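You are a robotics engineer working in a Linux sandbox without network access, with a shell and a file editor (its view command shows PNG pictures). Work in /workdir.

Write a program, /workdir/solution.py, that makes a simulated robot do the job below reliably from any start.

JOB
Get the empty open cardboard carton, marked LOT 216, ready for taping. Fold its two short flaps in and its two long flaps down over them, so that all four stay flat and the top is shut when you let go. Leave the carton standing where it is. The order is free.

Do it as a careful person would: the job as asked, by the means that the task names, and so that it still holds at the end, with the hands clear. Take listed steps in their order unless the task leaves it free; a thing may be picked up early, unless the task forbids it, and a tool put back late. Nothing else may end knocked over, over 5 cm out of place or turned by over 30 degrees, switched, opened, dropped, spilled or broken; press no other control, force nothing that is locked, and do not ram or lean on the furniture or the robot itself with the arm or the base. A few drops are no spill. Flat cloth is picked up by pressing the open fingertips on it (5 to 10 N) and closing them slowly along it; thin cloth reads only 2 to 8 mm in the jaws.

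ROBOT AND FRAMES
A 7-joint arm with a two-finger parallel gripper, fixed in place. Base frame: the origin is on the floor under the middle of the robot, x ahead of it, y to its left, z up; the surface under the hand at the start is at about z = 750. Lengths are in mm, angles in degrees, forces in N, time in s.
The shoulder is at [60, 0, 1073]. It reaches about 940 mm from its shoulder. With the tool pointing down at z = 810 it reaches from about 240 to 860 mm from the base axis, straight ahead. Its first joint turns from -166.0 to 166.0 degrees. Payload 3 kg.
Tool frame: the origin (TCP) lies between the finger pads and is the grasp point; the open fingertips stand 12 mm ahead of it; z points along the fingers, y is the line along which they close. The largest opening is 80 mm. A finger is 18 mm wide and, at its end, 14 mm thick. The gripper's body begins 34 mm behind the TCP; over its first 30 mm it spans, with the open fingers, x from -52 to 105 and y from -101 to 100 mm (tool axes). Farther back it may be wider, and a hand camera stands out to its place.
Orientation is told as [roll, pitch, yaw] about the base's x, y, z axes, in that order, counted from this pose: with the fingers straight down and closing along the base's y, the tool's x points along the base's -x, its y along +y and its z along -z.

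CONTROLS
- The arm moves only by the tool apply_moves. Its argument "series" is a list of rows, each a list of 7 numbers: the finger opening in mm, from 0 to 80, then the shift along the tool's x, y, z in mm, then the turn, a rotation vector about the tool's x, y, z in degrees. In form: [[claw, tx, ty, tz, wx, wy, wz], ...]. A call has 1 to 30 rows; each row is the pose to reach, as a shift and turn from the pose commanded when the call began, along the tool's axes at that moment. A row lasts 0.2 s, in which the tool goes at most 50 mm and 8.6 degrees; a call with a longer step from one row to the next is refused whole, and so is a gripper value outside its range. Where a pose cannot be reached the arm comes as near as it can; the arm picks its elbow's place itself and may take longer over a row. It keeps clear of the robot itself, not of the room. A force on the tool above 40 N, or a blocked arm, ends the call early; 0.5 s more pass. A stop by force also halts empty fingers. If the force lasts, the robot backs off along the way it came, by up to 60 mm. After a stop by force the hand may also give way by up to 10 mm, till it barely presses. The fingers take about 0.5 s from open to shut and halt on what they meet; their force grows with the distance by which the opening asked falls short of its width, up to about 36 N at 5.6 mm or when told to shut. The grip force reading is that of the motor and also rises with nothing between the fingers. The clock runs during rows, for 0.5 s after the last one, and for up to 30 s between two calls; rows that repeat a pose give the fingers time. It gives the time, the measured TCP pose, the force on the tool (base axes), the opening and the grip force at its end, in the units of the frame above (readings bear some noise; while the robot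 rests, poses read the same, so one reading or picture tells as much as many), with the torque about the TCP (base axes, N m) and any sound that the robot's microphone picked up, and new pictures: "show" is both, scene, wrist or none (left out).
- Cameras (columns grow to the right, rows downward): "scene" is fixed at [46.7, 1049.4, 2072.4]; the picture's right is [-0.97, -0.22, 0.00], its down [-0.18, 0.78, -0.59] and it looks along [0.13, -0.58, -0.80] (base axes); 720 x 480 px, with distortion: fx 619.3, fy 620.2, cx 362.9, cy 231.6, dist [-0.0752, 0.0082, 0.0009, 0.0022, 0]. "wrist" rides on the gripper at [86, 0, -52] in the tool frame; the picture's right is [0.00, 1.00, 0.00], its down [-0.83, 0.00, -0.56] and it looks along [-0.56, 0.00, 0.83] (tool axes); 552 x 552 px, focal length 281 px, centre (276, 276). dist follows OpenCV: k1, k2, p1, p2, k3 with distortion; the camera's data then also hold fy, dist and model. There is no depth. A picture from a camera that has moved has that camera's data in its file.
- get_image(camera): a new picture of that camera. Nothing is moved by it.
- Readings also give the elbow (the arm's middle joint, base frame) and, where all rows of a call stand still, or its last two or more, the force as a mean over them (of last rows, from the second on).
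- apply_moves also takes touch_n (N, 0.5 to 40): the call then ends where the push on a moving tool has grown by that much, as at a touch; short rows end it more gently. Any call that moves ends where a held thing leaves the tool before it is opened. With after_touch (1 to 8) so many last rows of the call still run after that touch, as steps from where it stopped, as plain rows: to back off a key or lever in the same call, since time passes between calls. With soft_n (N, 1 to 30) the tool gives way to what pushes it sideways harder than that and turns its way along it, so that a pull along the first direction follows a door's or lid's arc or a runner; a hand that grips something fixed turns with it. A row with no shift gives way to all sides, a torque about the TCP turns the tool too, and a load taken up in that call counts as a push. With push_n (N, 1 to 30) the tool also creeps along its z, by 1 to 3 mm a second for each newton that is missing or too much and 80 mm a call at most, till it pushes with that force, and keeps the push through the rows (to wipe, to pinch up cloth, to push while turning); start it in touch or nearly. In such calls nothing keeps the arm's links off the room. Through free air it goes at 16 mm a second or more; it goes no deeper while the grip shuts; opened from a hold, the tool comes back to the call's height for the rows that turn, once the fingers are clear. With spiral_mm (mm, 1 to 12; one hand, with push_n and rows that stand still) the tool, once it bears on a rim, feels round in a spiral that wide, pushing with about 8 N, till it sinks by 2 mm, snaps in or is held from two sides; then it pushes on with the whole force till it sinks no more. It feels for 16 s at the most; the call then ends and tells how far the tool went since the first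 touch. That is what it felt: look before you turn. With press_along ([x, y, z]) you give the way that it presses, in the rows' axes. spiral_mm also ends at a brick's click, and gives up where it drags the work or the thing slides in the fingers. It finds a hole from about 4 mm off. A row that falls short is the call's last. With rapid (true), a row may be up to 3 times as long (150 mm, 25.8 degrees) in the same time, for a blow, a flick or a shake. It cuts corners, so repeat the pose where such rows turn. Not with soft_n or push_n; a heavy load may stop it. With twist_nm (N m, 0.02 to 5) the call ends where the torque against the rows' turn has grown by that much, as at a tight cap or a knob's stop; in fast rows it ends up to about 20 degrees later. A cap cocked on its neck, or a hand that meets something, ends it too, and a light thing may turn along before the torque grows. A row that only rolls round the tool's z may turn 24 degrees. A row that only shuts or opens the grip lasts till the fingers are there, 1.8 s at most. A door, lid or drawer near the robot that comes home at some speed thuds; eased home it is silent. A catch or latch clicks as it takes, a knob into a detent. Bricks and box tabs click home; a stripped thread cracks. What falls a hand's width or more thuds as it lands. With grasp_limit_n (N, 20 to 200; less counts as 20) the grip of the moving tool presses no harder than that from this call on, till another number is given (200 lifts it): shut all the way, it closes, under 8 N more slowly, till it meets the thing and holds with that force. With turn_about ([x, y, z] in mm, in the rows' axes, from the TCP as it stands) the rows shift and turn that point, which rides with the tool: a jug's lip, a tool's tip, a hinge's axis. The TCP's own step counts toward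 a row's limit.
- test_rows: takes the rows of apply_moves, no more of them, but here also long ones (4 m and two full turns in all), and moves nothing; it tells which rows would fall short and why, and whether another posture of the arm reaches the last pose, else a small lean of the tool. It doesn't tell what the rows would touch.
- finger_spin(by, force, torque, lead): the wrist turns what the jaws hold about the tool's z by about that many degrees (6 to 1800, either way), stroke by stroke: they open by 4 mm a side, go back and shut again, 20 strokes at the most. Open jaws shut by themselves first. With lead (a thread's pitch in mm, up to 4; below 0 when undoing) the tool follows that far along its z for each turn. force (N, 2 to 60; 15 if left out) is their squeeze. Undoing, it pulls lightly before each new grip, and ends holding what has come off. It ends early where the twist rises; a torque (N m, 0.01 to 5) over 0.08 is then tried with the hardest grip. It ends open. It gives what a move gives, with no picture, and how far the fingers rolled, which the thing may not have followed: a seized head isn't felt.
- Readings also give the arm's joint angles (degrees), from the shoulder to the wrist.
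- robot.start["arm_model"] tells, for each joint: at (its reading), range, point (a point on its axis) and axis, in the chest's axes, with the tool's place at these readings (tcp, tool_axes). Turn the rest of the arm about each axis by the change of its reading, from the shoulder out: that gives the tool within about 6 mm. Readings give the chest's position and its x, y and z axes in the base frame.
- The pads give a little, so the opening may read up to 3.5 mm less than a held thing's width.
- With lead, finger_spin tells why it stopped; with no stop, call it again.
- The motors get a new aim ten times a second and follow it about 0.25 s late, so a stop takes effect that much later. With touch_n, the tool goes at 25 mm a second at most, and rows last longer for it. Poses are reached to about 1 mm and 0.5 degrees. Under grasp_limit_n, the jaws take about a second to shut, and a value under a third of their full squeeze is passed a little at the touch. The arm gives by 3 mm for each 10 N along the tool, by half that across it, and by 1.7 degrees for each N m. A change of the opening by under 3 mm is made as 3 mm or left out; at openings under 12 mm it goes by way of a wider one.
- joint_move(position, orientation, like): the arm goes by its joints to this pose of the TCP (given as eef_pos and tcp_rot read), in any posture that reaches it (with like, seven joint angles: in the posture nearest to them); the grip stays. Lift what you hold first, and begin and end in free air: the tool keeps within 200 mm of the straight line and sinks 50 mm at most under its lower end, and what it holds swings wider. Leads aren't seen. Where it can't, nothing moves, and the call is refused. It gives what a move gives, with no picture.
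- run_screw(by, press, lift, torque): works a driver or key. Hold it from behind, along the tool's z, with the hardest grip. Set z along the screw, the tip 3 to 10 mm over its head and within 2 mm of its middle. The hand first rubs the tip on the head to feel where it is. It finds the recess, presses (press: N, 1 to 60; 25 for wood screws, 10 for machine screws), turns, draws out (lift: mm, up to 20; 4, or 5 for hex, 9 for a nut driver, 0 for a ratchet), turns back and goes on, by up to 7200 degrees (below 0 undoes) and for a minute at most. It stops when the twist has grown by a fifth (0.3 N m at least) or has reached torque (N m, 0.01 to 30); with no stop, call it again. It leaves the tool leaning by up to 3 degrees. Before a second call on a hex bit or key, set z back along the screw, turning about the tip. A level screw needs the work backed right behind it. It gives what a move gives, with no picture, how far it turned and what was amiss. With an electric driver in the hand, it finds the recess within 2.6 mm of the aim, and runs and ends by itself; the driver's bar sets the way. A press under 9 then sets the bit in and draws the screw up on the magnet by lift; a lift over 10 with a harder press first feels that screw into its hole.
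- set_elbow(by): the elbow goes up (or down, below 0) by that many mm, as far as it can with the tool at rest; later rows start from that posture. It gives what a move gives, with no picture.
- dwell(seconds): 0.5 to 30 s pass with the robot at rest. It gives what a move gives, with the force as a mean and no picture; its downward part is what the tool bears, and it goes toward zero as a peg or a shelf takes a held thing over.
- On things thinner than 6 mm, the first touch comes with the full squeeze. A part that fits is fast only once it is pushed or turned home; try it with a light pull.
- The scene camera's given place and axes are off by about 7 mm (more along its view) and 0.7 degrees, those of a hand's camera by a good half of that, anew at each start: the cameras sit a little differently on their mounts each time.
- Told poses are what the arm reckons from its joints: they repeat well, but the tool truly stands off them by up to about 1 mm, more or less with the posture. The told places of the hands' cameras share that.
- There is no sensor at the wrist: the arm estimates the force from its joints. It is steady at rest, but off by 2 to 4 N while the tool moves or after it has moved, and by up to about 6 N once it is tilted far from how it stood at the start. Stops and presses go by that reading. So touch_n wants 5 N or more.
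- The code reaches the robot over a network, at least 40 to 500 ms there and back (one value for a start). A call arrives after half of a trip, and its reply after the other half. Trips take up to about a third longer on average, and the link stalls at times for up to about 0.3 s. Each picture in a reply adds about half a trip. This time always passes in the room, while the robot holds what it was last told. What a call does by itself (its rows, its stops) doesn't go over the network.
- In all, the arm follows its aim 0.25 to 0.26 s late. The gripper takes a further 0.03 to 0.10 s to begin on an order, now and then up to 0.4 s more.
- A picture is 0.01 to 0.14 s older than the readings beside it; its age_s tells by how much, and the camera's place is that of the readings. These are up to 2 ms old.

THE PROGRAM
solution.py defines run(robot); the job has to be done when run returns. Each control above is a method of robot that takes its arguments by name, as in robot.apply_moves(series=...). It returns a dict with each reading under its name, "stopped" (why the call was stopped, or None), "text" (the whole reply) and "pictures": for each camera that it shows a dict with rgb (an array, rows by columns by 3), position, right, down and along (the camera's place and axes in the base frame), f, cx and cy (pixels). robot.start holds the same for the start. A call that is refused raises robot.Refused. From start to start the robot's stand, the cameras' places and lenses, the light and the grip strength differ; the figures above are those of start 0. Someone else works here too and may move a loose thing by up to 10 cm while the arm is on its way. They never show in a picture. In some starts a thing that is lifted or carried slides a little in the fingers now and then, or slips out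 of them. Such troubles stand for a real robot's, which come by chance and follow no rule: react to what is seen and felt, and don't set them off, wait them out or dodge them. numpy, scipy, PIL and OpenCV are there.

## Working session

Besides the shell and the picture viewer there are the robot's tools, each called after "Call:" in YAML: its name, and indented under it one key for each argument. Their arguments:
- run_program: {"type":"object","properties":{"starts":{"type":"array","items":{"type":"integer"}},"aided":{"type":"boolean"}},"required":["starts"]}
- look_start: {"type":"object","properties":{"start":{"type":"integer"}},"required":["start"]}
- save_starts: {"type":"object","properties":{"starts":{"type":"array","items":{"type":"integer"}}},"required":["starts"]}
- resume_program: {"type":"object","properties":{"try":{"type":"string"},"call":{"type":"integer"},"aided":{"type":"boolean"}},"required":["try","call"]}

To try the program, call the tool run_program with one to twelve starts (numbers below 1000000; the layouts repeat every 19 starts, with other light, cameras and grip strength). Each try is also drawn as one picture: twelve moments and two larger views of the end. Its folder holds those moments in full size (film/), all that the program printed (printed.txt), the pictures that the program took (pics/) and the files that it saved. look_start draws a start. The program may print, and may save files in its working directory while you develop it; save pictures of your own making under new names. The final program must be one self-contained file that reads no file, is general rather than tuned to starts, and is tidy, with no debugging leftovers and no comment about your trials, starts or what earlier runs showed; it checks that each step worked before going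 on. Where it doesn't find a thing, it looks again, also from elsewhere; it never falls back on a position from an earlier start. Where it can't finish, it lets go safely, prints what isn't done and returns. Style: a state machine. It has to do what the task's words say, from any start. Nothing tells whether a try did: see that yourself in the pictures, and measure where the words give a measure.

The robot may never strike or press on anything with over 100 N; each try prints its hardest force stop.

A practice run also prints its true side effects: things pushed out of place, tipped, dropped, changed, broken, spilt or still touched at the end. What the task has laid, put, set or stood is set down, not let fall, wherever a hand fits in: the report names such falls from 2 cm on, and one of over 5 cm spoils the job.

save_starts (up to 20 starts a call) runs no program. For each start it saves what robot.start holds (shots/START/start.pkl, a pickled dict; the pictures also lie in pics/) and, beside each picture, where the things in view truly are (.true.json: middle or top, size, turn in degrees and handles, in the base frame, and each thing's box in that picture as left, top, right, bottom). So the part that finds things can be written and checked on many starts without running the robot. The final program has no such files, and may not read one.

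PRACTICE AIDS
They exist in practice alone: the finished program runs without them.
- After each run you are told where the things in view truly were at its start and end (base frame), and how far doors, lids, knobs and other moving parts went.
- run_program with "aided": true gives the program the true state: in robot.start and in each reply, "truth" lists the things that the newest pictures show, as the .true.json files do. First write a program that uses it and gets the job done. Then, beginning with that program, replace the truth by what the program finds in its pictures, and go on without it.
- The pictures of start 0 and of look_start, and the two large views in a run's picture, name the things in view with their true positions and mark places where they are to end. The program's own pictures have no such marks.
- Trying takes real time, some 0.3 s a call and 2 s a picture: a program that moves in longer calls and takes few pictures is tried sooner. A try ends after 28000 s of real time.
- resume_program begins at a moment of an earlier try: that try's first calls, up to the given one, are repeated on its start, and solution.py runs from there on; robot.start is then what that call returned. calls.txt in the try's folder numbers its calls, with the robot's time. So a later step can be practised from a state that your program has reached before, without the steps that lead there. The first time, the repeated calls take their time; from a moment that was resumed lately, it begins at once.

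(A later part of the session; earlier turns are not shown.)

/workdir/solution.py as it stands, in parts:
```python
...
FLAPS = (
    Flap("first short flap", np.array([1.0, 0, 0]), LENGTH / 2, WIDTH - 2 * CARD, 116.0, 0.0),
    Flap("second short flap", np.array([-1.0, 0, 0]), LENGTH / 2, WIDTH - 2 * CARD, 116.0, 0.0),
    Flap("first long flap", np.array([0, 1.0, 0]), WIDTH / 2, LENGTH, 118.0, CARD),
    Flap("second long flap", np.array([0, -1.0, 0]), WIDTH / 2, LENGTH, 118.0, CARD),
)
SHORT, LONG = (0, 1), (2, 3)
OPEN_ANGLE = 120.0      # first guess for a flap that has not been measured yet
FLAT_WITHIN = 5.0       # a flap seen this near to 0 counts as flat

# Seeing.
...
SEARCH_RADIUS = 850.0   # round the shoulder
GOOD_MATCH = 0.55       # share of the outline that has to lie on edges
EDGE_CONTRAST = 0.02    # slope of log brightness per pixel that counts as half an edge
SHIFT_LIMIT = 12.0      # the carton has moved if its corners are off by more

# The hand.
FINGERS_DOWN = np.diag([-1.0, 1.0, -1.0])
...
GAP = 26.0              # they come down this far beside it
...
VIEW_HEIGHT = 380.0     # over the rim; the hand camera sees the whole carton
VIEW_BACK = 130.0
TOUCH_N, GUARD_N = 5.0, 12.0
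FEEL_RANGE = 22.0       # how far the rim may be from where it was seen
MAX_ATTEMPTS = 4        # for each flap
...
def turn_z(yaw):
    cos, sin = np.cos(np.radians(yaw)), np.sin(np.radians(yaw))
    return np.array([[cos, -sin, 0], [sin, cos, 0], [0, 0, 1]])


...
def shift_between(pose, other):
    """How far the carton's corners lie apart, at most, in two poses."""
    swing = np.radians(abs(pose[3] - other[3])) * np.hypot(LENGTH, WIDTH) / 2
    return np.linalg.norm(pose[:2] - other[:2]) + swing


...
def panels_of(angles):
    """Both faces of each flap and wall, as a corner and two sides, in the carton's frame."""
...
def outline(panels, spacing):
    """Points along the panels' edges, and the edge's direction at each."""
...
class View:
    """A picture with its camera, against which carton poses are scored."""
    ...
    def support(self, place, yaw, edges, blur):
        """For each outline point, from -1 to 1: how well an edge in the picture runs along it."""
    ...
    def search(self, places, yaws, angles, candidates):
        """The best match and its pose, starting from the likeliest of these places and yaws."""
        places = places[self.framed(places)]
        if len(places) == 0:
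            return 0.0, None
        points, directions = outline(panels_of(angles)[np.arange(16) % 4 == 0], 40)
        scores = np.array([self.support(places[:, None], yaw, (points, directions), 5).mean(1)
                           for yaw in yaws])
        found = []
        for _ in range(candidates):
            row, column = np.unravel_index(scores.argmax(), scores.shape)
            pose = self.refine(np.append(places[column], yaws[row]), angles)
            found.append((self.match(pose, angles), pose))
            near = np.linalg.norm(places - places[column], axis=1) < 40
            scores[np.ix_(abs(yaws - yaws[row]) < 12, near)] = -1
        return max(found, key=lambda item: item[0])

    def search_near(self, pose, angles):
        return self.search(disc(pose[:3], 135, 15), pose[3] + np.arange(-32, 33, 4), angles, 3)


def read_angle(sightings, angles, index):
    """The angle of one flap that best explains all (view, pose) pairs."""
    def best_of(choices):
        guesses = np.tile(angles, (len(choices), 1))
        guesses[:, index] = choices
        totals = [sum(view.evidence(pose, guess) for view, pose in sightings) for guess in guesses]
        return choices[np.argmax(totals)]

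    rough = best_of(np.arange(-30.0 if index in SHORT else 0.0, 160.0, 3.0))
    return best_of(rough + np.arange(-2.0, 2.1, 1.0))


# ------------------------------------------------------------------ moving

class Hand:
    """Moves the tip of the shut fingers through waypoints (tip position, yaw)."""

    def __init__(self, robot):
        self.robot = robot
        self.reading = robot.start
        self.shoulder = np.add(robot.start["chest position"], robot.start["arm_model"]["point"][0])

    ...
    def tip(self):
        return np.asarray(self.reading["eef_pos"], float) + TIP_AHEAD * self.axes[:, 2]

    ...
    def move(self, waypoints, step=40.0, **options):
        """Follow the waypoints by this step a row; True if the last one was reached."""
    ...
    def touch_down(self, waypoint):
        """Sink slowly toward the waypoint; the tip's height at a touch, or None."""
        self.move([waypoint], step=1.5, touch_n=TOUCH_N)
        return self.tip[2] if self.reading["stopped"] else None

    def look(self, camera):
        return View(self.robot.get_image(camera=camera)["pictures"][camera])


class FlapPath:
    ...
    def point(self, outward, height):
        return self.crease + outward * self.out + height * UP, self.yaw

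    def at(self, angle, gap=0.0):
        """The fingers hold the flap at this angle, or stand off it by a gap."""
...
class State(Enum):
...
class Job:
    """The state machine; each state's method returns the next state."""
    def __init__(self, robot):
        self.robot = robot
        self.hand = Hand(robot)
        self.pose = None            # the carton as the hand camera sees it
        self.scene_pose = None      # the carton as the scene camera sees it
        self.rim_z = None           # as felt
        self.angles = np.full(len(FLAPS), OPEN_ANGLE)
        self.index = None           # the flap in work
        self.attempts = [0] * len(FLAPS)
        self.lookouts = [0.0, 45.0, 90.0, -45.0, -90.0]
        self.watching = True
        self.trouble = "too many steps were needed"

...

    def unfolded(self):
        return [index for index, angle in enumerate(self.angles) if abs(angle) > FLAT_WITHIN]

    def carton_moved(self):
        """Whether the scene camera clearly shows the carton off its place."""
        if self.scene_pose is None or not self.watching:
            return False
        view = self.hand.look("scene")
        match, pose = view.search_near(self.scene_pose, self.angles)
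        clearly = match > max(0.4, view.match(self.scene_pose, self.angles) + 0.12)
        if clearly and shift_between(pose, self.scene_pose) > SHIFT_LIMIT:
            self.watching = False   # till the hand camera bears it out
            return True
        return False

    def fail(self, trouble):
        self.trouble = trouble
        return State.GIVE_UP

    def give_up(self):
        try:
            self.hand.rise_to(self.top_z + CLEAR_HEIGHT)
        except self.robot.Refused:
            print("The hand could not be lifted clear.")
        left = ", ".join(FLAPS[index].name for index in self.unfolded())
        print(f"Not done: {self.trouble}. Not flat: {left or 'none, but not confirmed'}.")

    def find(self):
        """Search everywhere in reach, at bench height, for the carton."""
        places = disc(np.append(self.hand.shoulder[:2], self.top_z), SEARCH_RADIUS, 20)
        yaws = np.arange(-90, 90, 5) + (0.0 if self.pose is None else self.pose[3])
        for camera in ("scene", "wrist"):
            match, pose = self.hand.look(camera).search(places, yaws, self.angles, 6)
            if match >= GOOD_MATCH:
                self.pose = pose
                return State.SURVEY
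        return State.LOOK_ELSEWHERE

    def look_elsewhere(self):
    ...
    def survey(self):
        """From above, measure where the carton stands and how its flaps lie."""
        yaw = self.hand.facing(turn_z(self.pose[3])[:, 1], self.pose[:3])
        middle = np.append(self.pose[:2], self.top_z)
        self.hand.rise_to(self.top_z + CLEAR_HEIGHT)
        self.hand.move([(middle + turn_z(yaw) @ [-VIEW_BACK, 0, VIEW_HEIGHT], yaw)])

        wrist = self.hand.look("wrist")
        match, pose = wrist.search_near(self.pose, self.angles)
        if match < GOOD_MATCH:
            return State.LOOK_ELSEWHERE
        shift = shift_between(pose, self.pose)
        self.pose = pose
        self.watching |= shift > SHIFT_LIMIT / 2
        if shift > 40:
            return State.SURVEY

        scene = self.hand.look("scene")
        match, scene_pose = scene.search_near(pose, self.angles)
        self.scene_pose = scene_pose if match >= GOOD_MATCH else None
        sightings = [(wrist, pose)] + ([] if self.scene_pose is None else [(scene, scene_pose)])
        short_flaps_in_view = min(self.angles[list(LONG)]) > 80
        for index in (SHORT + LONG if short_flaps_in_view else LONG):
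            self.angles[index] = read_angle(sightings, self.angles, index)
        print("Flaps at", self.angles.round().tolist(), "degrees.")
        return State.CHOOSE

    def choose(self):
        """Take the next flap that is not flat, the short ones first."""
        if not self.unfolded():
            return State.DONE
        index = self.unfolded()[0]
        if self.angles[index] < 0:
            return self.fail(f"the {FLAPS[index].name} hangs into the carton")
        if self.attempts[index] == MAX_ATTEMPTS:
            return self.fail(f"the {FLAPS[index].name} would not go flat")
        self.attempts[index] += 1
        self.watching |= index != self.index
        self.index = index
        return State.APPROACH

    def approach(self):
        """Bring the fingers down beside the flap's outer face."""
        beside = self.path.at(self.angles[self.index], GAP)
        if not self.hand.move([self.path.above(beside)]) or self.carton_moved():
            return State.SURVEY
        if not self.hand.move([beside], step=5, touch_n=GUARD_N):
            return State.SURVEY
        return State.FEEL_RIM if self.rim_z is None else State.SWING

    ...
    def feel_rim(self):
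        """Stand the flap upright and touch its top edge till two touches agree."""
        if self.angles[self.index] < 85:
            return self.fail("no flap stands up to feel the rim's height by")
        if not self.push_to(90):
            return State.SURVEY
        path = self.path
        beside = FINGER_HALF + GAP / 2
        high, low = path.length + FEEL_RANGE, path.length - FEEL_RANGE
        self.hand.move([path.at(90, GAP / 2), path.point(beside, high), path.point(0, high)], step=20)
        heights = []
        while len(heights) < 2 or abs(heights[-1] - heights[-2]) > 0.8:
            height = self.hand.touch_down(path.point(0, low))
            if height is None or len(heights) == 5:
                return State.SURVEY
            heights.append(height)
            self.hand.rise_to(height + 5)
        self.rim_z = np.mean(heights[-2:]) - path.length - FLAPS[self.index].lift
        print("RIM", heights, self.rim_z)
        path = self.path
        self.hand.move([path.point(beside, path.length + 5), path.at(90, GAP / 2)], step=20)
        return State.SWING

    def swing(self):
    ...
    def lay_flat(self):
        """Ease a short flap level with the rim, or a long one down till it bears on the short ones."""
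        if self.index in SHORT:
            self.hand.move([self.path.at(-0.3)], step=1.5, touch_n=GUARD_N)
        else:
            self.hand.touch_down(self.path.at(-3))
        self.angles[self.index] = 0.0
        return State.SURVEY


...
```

```bash
cd /workdir && python - <<'EOF'
s=open('solution.py').read()
def rep(a,b):
    global s
    assert s.count(a)==1,(s.count(a),a)
    s=s.replace(a,b)

rep('''OPEN_ANGLE = 120.0      # first guess for a flap that has not been measured yet
FLAT_WITHIN = 5.0       # a flap seen this near to 0 counts as flat
''','''OPEN_ANGLES = (120.0, 105.0, 90.0, 140.0)   # guesses for flaps that have not been measured yet
STANDS_FROM = 85.0      # a flap seen at this angle or more stands up
PROUD_FROM = 5.0        # a flap seen above this angle is not flat yet
SAGS_FROM = -10.0       # a flap seen below this angle hangs into the carton
''')
rep('''GOOD_MATCH = 0.55       # share of the outline that has to lie on edges
''','''GOOD_MATCH = 0.55       # share of the outline that has to lie on edges
FAIR_MATCH = 0.42       # the same with the arm in the way, or a flap not measured yet
''')
rep('''VIEW_BACK = 130.0
''','''VIEW_BACK = 130.0       # from the carton's middle toward the robot
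LOOKOUTS = (0.0, 45.0, 90.0, -45.0, -90.0)  # bearings from the shoulder
''')
rep('''        points, directions = outline(panels_of(angles)[np.arange(16) % 4 == 0], 40)
        scores = np.array([self.support(places[:, None], yaw, (points, directions), 5).mean(1)
                           for yaw in yaws])
''','''        flap_edges = outline(panels_of(angles)[::4], 40)    # one face of each flap, no walls
        scores = np.array([self.support(places[:, None], yaw, flap_edges, 5).mean(1) for yaw in yaws])
''')
rep('''    return best_of(rough + np.arange(-2.0, 2.1, 1.0))
''','''    return best_of(rough + np.arange(-2.0, 2.1, 1.0))


def read_angles(sightings, angles, doubtful):
    """All flaps' angles, the doubtful one first. Short flaps under a long one keep theirs."""
    angles = angles.copy()
    if doubtful is not None:
        angles[doubtful] = read_angle(sightings, angles, doubtful)
    for index in (SHORT + LONG if min(angles[list(LONG)]) >= STANDS_FROM else LONG):
        angles[index] = read_angle(sightings, angles, index)
    return angles
''')
rep('''np.full(len(FLAPS), OPEN_ANGLE)''','''np.full(len(FLAPS), OPEN_ANGLES[0])''')
rep('''self.lookouts = [0.0, 45.0, 90.0, -45.0, -90.0]
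        self.watching = True
''','''self.lookouts = list(LOOKOUTS)
        self.watching = True        # whether the scene camera is believed when it shows a shift
''')
rep('''    def unfolded(self):
        return [index for index, angle in enumerate(self.angles) if abs(angle) > FLAT_WITHIN]
''','''    def standing_short_flaps(self):
        return [index for index in SHORT if self.angles[index] >= STANDS_FROM]
''')
rep('''max(0.4, view.match''','''max(FAIR_MATCH, view.match''')
rep('''        left = ", ".join(FLAPS[index].name for index in self.unfolded())
''','''        left = ", ".join(flap.name for flap, angle in zip(FLAPS, self.angles)
                         if not SAGS_FROM <= angle <= PROUD_FROM)
''')
rep('''        for camera in ("scene", "wrist"):
            match, pose = self.hand.look(camera).search(places, yaws, self.angles, 6)
            if match >= GOOD_MATCH:
                self.pose = pose
                return State.SURVEY
        return State.LOOK_ELSEWHERE
''','''        untouched = self.index is None
        guesses = [np.full(len(FLAPS), angle) for angle in OPEN_ANGLES] if untouched else [self.angles]
        for camera in ("scene", "wrist"):
            view = self.hand.look(camera)
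            for angles in guesses:
                match, pose = view.search(places, yaws, angles, 6)
                if match >= GOOD_MATCH:
                    self.pose, self.angles = pose, angles
                    return State.SURVEY
        return State.LOOK_ELSEWHERE
''')
rep('''        if match < GOOD_MATCH:
            return State.LOOK_ELSEWHERE
        shift = shift_between(pose, self.pose)
        self.pose = pose
        self.watching |= shift > SHIFT_LIMIT / 2
        if shift > 40:
            return State.SURVEY

        scene = self.hand.look("scene")
        match, scene_pose = scene.search_near(pose, self.angles)
        self.scene_pose = scene_pose if match >= GOOD_MATCH else None
        sightings = [(wrist, pose)] + ([] if self.scene_pose is None else [(scene, scene_pose)])
        short_flaps_in_view = min(self.angles[list(LONG)]) > 80
        for index in (SHORT + LONG if short_flaps_in_view else LONG):
            self.angles[index] = read_angle(sightings, self.angles, index)
        print("Flaps at", self.angles.round().tolist(), "degrees.")
        return State.CHOOSE
''','''        if match < FAIR_MATCH:
            return State.LOOK_ELSEWHERE
        shift = shift_between(pose, self.pose)
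        self.pose = pose
        self.watching |= shift > SHIFT_LIMIT / 2
        if shift > SHIFT_LIMIT and self.standing_short_flaps():
            self.rim_z = None       # the flap may have leaned while it was felt
        if shift > RECENTRE_FROM:
            return State.SURVEY

        scene = self.hand.look("scene")
        match, scene_pose = scene.search_near(pose, self.angles)
        self.scene_pose = scene_pose if match >= FAIR_MATCH else None
        sightings = [(wrist, pose)] + ([] if self.scene_pose is None else [(scene, scene_pose)])
        angles = read_angles(sightings, self.angles, self.index)
        if wrist.match(pose, angles) < GOOD_MATCH:
            return State.LOOK_ELSEWHERE
        self.angles = angles
        self.lookouts = list(LOOKOUTS)
        return State.CHOOSE
''')
rep('''SHIFT_LIMIT = 12.0      # the carton has moved if its corners are off by more
''','''SHIFT_LIMIT = 12.0      # the carton has moved if its corners are off by more
RECENTRE_FROM = 40.0    # found this far off, it is looked at again from its new place
''')
rep('''        if not self.unfolded():
            return State.DONE
        index = self.unfolded()[0]
        if self.angles[index] < 0:
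            return self.fail(f"the {FLAPS[index].name} hangs into the carton")
        if self.attempts[index] == MAX_ATTEMPTS:
''','''        due = [index for index in SHORT + LONG if self.angles[index] > PROUD_FROM]
        if not due:
            return State.DONE if min(self.angles) >= SAGS_FROM else self.fail("a flap hangs into the carton")
        if self.rim_z is None:
            due = self.standing_short_flaps()
            if not due:
                return self.fail("no short flap stands up to feel the rim's height by")
        index = due[0]
        if self.attempts[index] == MAX_ATTEMPTS:
''')
rep('''        if not self.hand.move([beside], step=5, touch_n=GUARD_N):
''','''        if not self.hand.move([beside], step=5, touch_n=GUARD_N) or self.carton_moved():
''')
rep('''        if self.angles[self.index] < 85:
            return self.fail("no flap stands up to feel the rim's height by")
''','')
rep('''        self.hand.move([path.at(90, GAP / 2), path.point(beside, high), path.point(0, high)], step=20)
''','''        if not self.hand.move([path.at(90, GAP / 2), path.point(beside, high), path.point(0, high)], step=20):
            return State.SURVEY
''')
rep('''        self.rim_z = np.mean(heights[-2:]) - path.length - FLAPS[self.index].lift
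        print("RIM", heights, self.rim_z)
        path = self.path
        self.hand.move([path.point(beside, path.length + 5), path.at(90, GAP / 2)], step=20)
        return State.SWING
''','''        self.rim_z = np.mean(heights[-2:]) - path.length
        path = self.path
        back = self.hand.move([path.point(beside, path.length + 5), path.at(90, GAP / 2)], step=20)
        return State.SWING if back else State.SURVEY
''')
rep('''        if self.index in SHORT:
            self.hand.move([self.path.at(-0.3)], step=1.5, touch_n=GUARD_N)
        else:
            self.hand.touch_down(self.path.at(-3))
        self.angles[self.index] = 0.0
''','''        angle, force = (-0.3, GUARD_N) if self.index in SHORT else (-3.0, TOUCH_N)
        level, _ = self.path.at(1.5)
        for _ in range(2):
            self.hand.move([self.path.at(angle)], step=1.5, touch_n=force)
            if self.hand.tip[2] < level[2]:
                self.angles[self.index] = 0.0
                break
''')
open('solution.py','w').write(s)
EOF
cp solution.py dev/sol_v2.py; awk 'length>110{print FILENAME": "FNR": "length}' solution.py; python -m pyflakes solution.py 2>/dev/null; sed -n 350,570p solution.py
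```

```text
# ----------------------------------------------------------------- the job

class State(Enum):
    FIND = auto()
    LOOK_ELSEWHERE = auto()
    SURVEY = auto()
    CHOOSE = auto()
    APPROACH = auto()
    FEEL_RIM = auto()
    SWING = auto()
    LAY_FLAT = auto()
    DONE = auto()
    GIVE_UP = auto()


class Job:
    """The state machine; each state's method returns the next state."""

    def __init__(self, robot):
        self.robot = robot
        self.hand = Hand(robot)
        self.pose = None            # the carton as the hand camera sees it
        self.scene_pose = None      # the carton as the scene camera sees it
        self.rim_z = None           # as felt
        self.angles = np.full(len(FLAPS), OPEN_ANGLES[0])
        self.index = None           # the flap in work
        self.attempts = [0] * len(FLAPS)
        self.lookouts = list(LOOKOUTS)
        self.watching = True        # whether the scene camera is believed when it shows a shift
        self.trouble = "too many steps were needed"

    def run(self):
        handlers = {
            State.FIND: self.find, State.LOOK_ELSEWHERE: self.look_elsewhere,
            State.SURVEY: self.survey, State.CHOOSE: self.choose,
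            State.APPROACH: self.approach, State.FEEL_RIM: self.feel_rim,
            State.SWING: self.swing, State.LAY_FLAT: self.lay_flat,
        }
        state = State.FIND
        for _ in range(MAX_STEPS):
            if state not in handlers:
                break
            try:
                state = handlers[state]()
            except self.robot.Refused as refusal:
                state = self.fail(f"the robot refused a call ({refusal})")
        if state is State.DONE:
            print("The carton is shut: all four flaps lie flat.")
        else:
            self.give_up()

    @property
    def top_z(self):
        if self.rim_z is not None:
            return self.rim_z
        return BENCH_Z + HEIGHT if self.pose is None else self.pose[2]

    @property
    def path(self):
        return FlapPath(self.hand, FLAPS[self.index], self.pose, self.top_z)

    def standing_short_flaps(self):
        return [index for index in SHORT if self.angles[index] >= STANDS_FROM]

    def carton_moved(self):
        """Whether the scene camera clearly shows the carton off its place."""
        if self.scene_pose is None or not self.watching:
            return False
        view = self.hand.look("scene")
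        match, pose = view.search_near(self.scene_pose, self.angles)
        clearly = match > max(FAIR_MATCH, view.match(self.scene_pose, self.angles) + 0.12)
        if clearly and shift_between(pose, self.scene_pose) > SHIFT_LIMIT:
            self.watching = False   # till the hand camera bears it out
            return True
        return False

    def fail(self, trouble):
        self.trouble = trouble
        return State.GIVE_UP

    def give_up(self):
        try:
            self.hand.rise_to(self.top_z + CLEAR_HEIGHT)
        except self.robot.Refused:
            print("The hand could not be lifted clear.")
        left = ", ".join(flap.name for flap, angle in zip(FLAPS, self.angles)
                         if not SAGS_FROM <= angle <= PROUD_FROM)
        print(f"Not done: {self.trouble}. Not flat: {left or 'none, but not confirmed'}.")

    def find(self):
        """Search everywhere in reach, at bench height, for the carton."""
        places = disc(np.append(self.hand.shoulder[:2], self.top_z), SEARCH_RADIUS, 20)
        yaws = np.arange(-90, 90, 5) + (0.0 if self.pose is None else self.pose[3])
        untouched = self.index is None
        guesses = [np.full(len(FLAPS), angle) for angle in OPEN_ANGLES] if untouched else [self.angles]
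        for camera in ("scene", "wrist"):
            view = self.hand.look(camera)
            for angles in guesses:
                match, pose = view.search(places, yaws, angles, 6)
                if match >= GOOD_MATCH:
                    self.pose, self.angles = pose, angles
                    return State.SURVEY
        return State.LOOK_ELSEWHERE

    def look_elsewhere(self):
        """Swing the raised hand round the shoulder to the nearest lookout not yet used."""
        if not self.lookouts:
            return self.fail("the carton was not found")
        now = heading(self.hand.tip - self.hand.shoulder)
        bearing = min(self.lookouts, key=lambda lookout: abs(lookout - now))
        self.lookouts.remove(bearing)
        centre = np.append(self.hand.shoulder[:2], self.top_z + VIEW_HEIGHT)
        self.hand.rise_to(self.top_z + CLEAR_HEIGHT)
        self.hand.move([(centre + turn_z(yaw) @ [380, 0, 0], yaw) for yaw in np.linspace(now, bearing, 6)])
        return State.FIND

    def survey(self):
        """From above, measure where the carton stands and how its flaps lie."""
        yaw = self.hand.facing(turn_z(self.pose[3])[:, 1], self.pose[:3])
        middle = np.append(self.pose[:2], self.top_z)
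        self.hand.rise_to(self.top_z + CLEAR_HEIGHT)
        self.hand.move([(middle + turn_z(yaw) @ [-VIEW_BACK, 0, VIEW_HEIGHT], yaw)])

        wrist = self.hand.look("wrist")
        match, pose = wrist.search_near(self.pose, self.angles)
        if match < FAIR_MATCH:
            return State.LOOK_ELSEWHERE
        shift = shift_between(pose, self.pose)
        self.pose = pose
        self.watching |= shift > SHIFT_LIMIT / 2
        if shift > SHIFT_LIMIT and self.standing_short_flaps():
            self.rim_z = None       # the flap may have leaned while it was felt
        if shift > RECENTRE_FROM:
            return State.SURVEY

        scene = self.hand.look("scene")
        match, scene_pose = scene.search_near(pose, self.angles)
        self.scene_pose = scene_pose if match >= FAIR_MATCH else None
        sightings = [(wrist, pose)] + ([] if self.scene_pose is None else [(scene, scene_pose)])
        angles = read_angles(sightings, self.angles, self.index)
        if wrist.match(pose, angles) < GOOD_MATCH:
            return State.LOOK_ELSEWHERE
        self.angles = angles
        self.lookouts = list(LOOKOUTS)
        return State.CHOOSE

    def choose(self):
        """Take the next flap that is not flat, the short ones first."""
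        due = [index for index in SHORT + LONG if self.angles[index] > PROUD_FROM]
        if not due:
            return State.DONE if min(self.angles) >= SAGS_FROM else self.fail("a flap hangs into the carton")
        if self.rim_z is None:
            due = self.standing_short_flaps()
            if not due:
                return self.fail("no short flap stands up to feel the rim's height by")
        index = due[0]
        if self.attempts[index] == MAX_ATTEMPTS:
            return self.fail(f"the {FLAPS[index].name} would not go flat")
        self.attempts[index] += 1
        self.watching |= index != self.index
        self.index = index
        return State.APPROACH

    def approach(self):
        """Bring the fingers down beside the flap's outer face."""
        beside = self.path.at(self.angles[self.index], GAP)
        if not self.hand.move([self.path.above(beside)]) or self.carton_moved():
            return State.SURVEY
        if not self.hand.move([beside], step=5, touch_n=GUARD_N) or self.carton_moved():
            return State.SURVEY
        return State.FEEL_RIM if self.rim_z is None else State.SWING

    def push_to(self, angle):
        """Turn the flap down to this angle; True if nothing was in the way."""
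        start = self.angles[self.index]
        if start <= angle:
            return True
        self.angles[self.index] = angle
        return self.hand.move(self.path.arc(start, angle), step=5, touch_n=GUARD_N)

    def feel_rim(self):
        """Stand the flap upright and touch its top edge till two touches agree."""
        if not self.push_to(90):
            return State.SURVEY
        path = self.path
        beside = FINGER_HALF + GAP / 2
        high, low = path.length + FEEL_RANGE, path.length - FEEL_RANGE
        if not self.hand.move([path.at(90, GAP / 2), path.point(beside, high), path.point(0, high)], step=20):
            return State.SURVEY
        heights = []
        while len(heights) < 2 or abs(heights[-1] - heights[-2]) > 0.8:
            height = self.hand.touch_down(path.point(0, low))
            if height is None or len(heights) == 5:
                return State.SURVEY
            heights.append(height)
            self.hand.rise_to(height + 5)
        self.rim_z = np.mean(heights[-2:]) - path.length
        path = self.path
        back = self.hand.move([path.point(beside, path.length + 5), path.at(90, GAP / 2)], step=20)
        return State.SWING if back else State.SURVEY

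    def swing(self):
        """Turn the flap in, making sure half-way that the carton is not dragged along."""
        if not self.push_to(60) or self.carton_moved() or not self.push_to(8):
            return State.SURVEY
        return State.LAY_FLAT

    def lay_flat(self):
        """Ease a short flap level with the rim, or a long one down till it bears on the short ones."""
        angle, force = (-0.3, GUARD_N) if self.index in SHORT else (-3.0, TOUCH_N)
        level, _ = self.path.at(1.5)
        for _ in range(2):
            self.hand.move([self.path.at(angle)], step=1.5, touch_n=force)
            if self.hand.tip[2] < level[2]:
                self.angles[self.index] = 0.0
                break
        return State.SURVEY
```

```bash
cd /workdir && cat > dev/harness.py <<'EOF'


# ---- test harness
def run(robot):
    rng = np.random.default_rng(int(robot.start["pictures"]["scene"]["rgb"].sum()))
    k = int(rng.choice([0, 0, 1, 2, 3])); miss = int(rng.integers(0, 3)); blank = int(rng.choice([0, 0, 2]))
    d, th = rng.uniform(30, 100), rng.uniform(0, 6.28)
    T = np.array([d * np.cos(th), d * np.sin(th), 0]); dyaw = rng.uniform(-12, 12)
    print("SCENARIO flap", k, "checks missed", miss, "blank", blank, "T", T.round(), "yaw", round(dyaw), robot.Refused)
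    st = dict(fake=k == 0, done=False, blank=blank, miss=miss)
    C = np.array([340, 420, 0.0])

    def look(self, camera):
        p = dict(self.robot.get_image(camera=camera)["pictures"][camera])
        if st["blank"]:
            st["blank"] -= 1
            p["rgb"] = np.full_like(p["rgb"], 90)
        if st["fake"]:
            R = turn_z(dyaw)
            p["position"] = R @ (np.array(p["position"]) - C) + C + T
            for key in ("right", "down", "along"):
                p[key] = R @ np.array(p[key])
        return View(p)
    Hand.look = look

    moved = Job.carton_moved
    def carton_moved(self):
        if st["fake"]:
            if st["miss"] == 0:
                st["fake"] = False; st["done"] = True
            else:
                st["miss"] -= 1
                if st["miss"] == 0 and miss == 2:
                    st["fake"] = False; st["done"] = True
                return False
        r = moved(self); print("   moved?", r); return r
    Job.carton_moved = carton_moved

    def wrap(name):
        f = getattr(Job, name)
        def g(self):
            if name == "survey" and st["fake"] and self.index == k:
                st["fake"] = False; st["done"] = True
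            r = f(self)
            if name == "lay_flat" and self.index == k - 1 and not st["done"]:
                st["fake"] = True
            print(name, self.index, "->", r.name, None if self.pose is None else self.pose.round(), self.angles.round(), self.rim_z, self.hand.reading.get("stopped"))
            return r
        setattr(Job, name, g)
    for name in "find look_elsewhere survey approach feel_rim swing lay_flat".split():
        wrap(name)
    Job(robot).run()
EOF
cat dev/sol_v2.py dev/harness.py > solution.py
```

```text
(no output)
```

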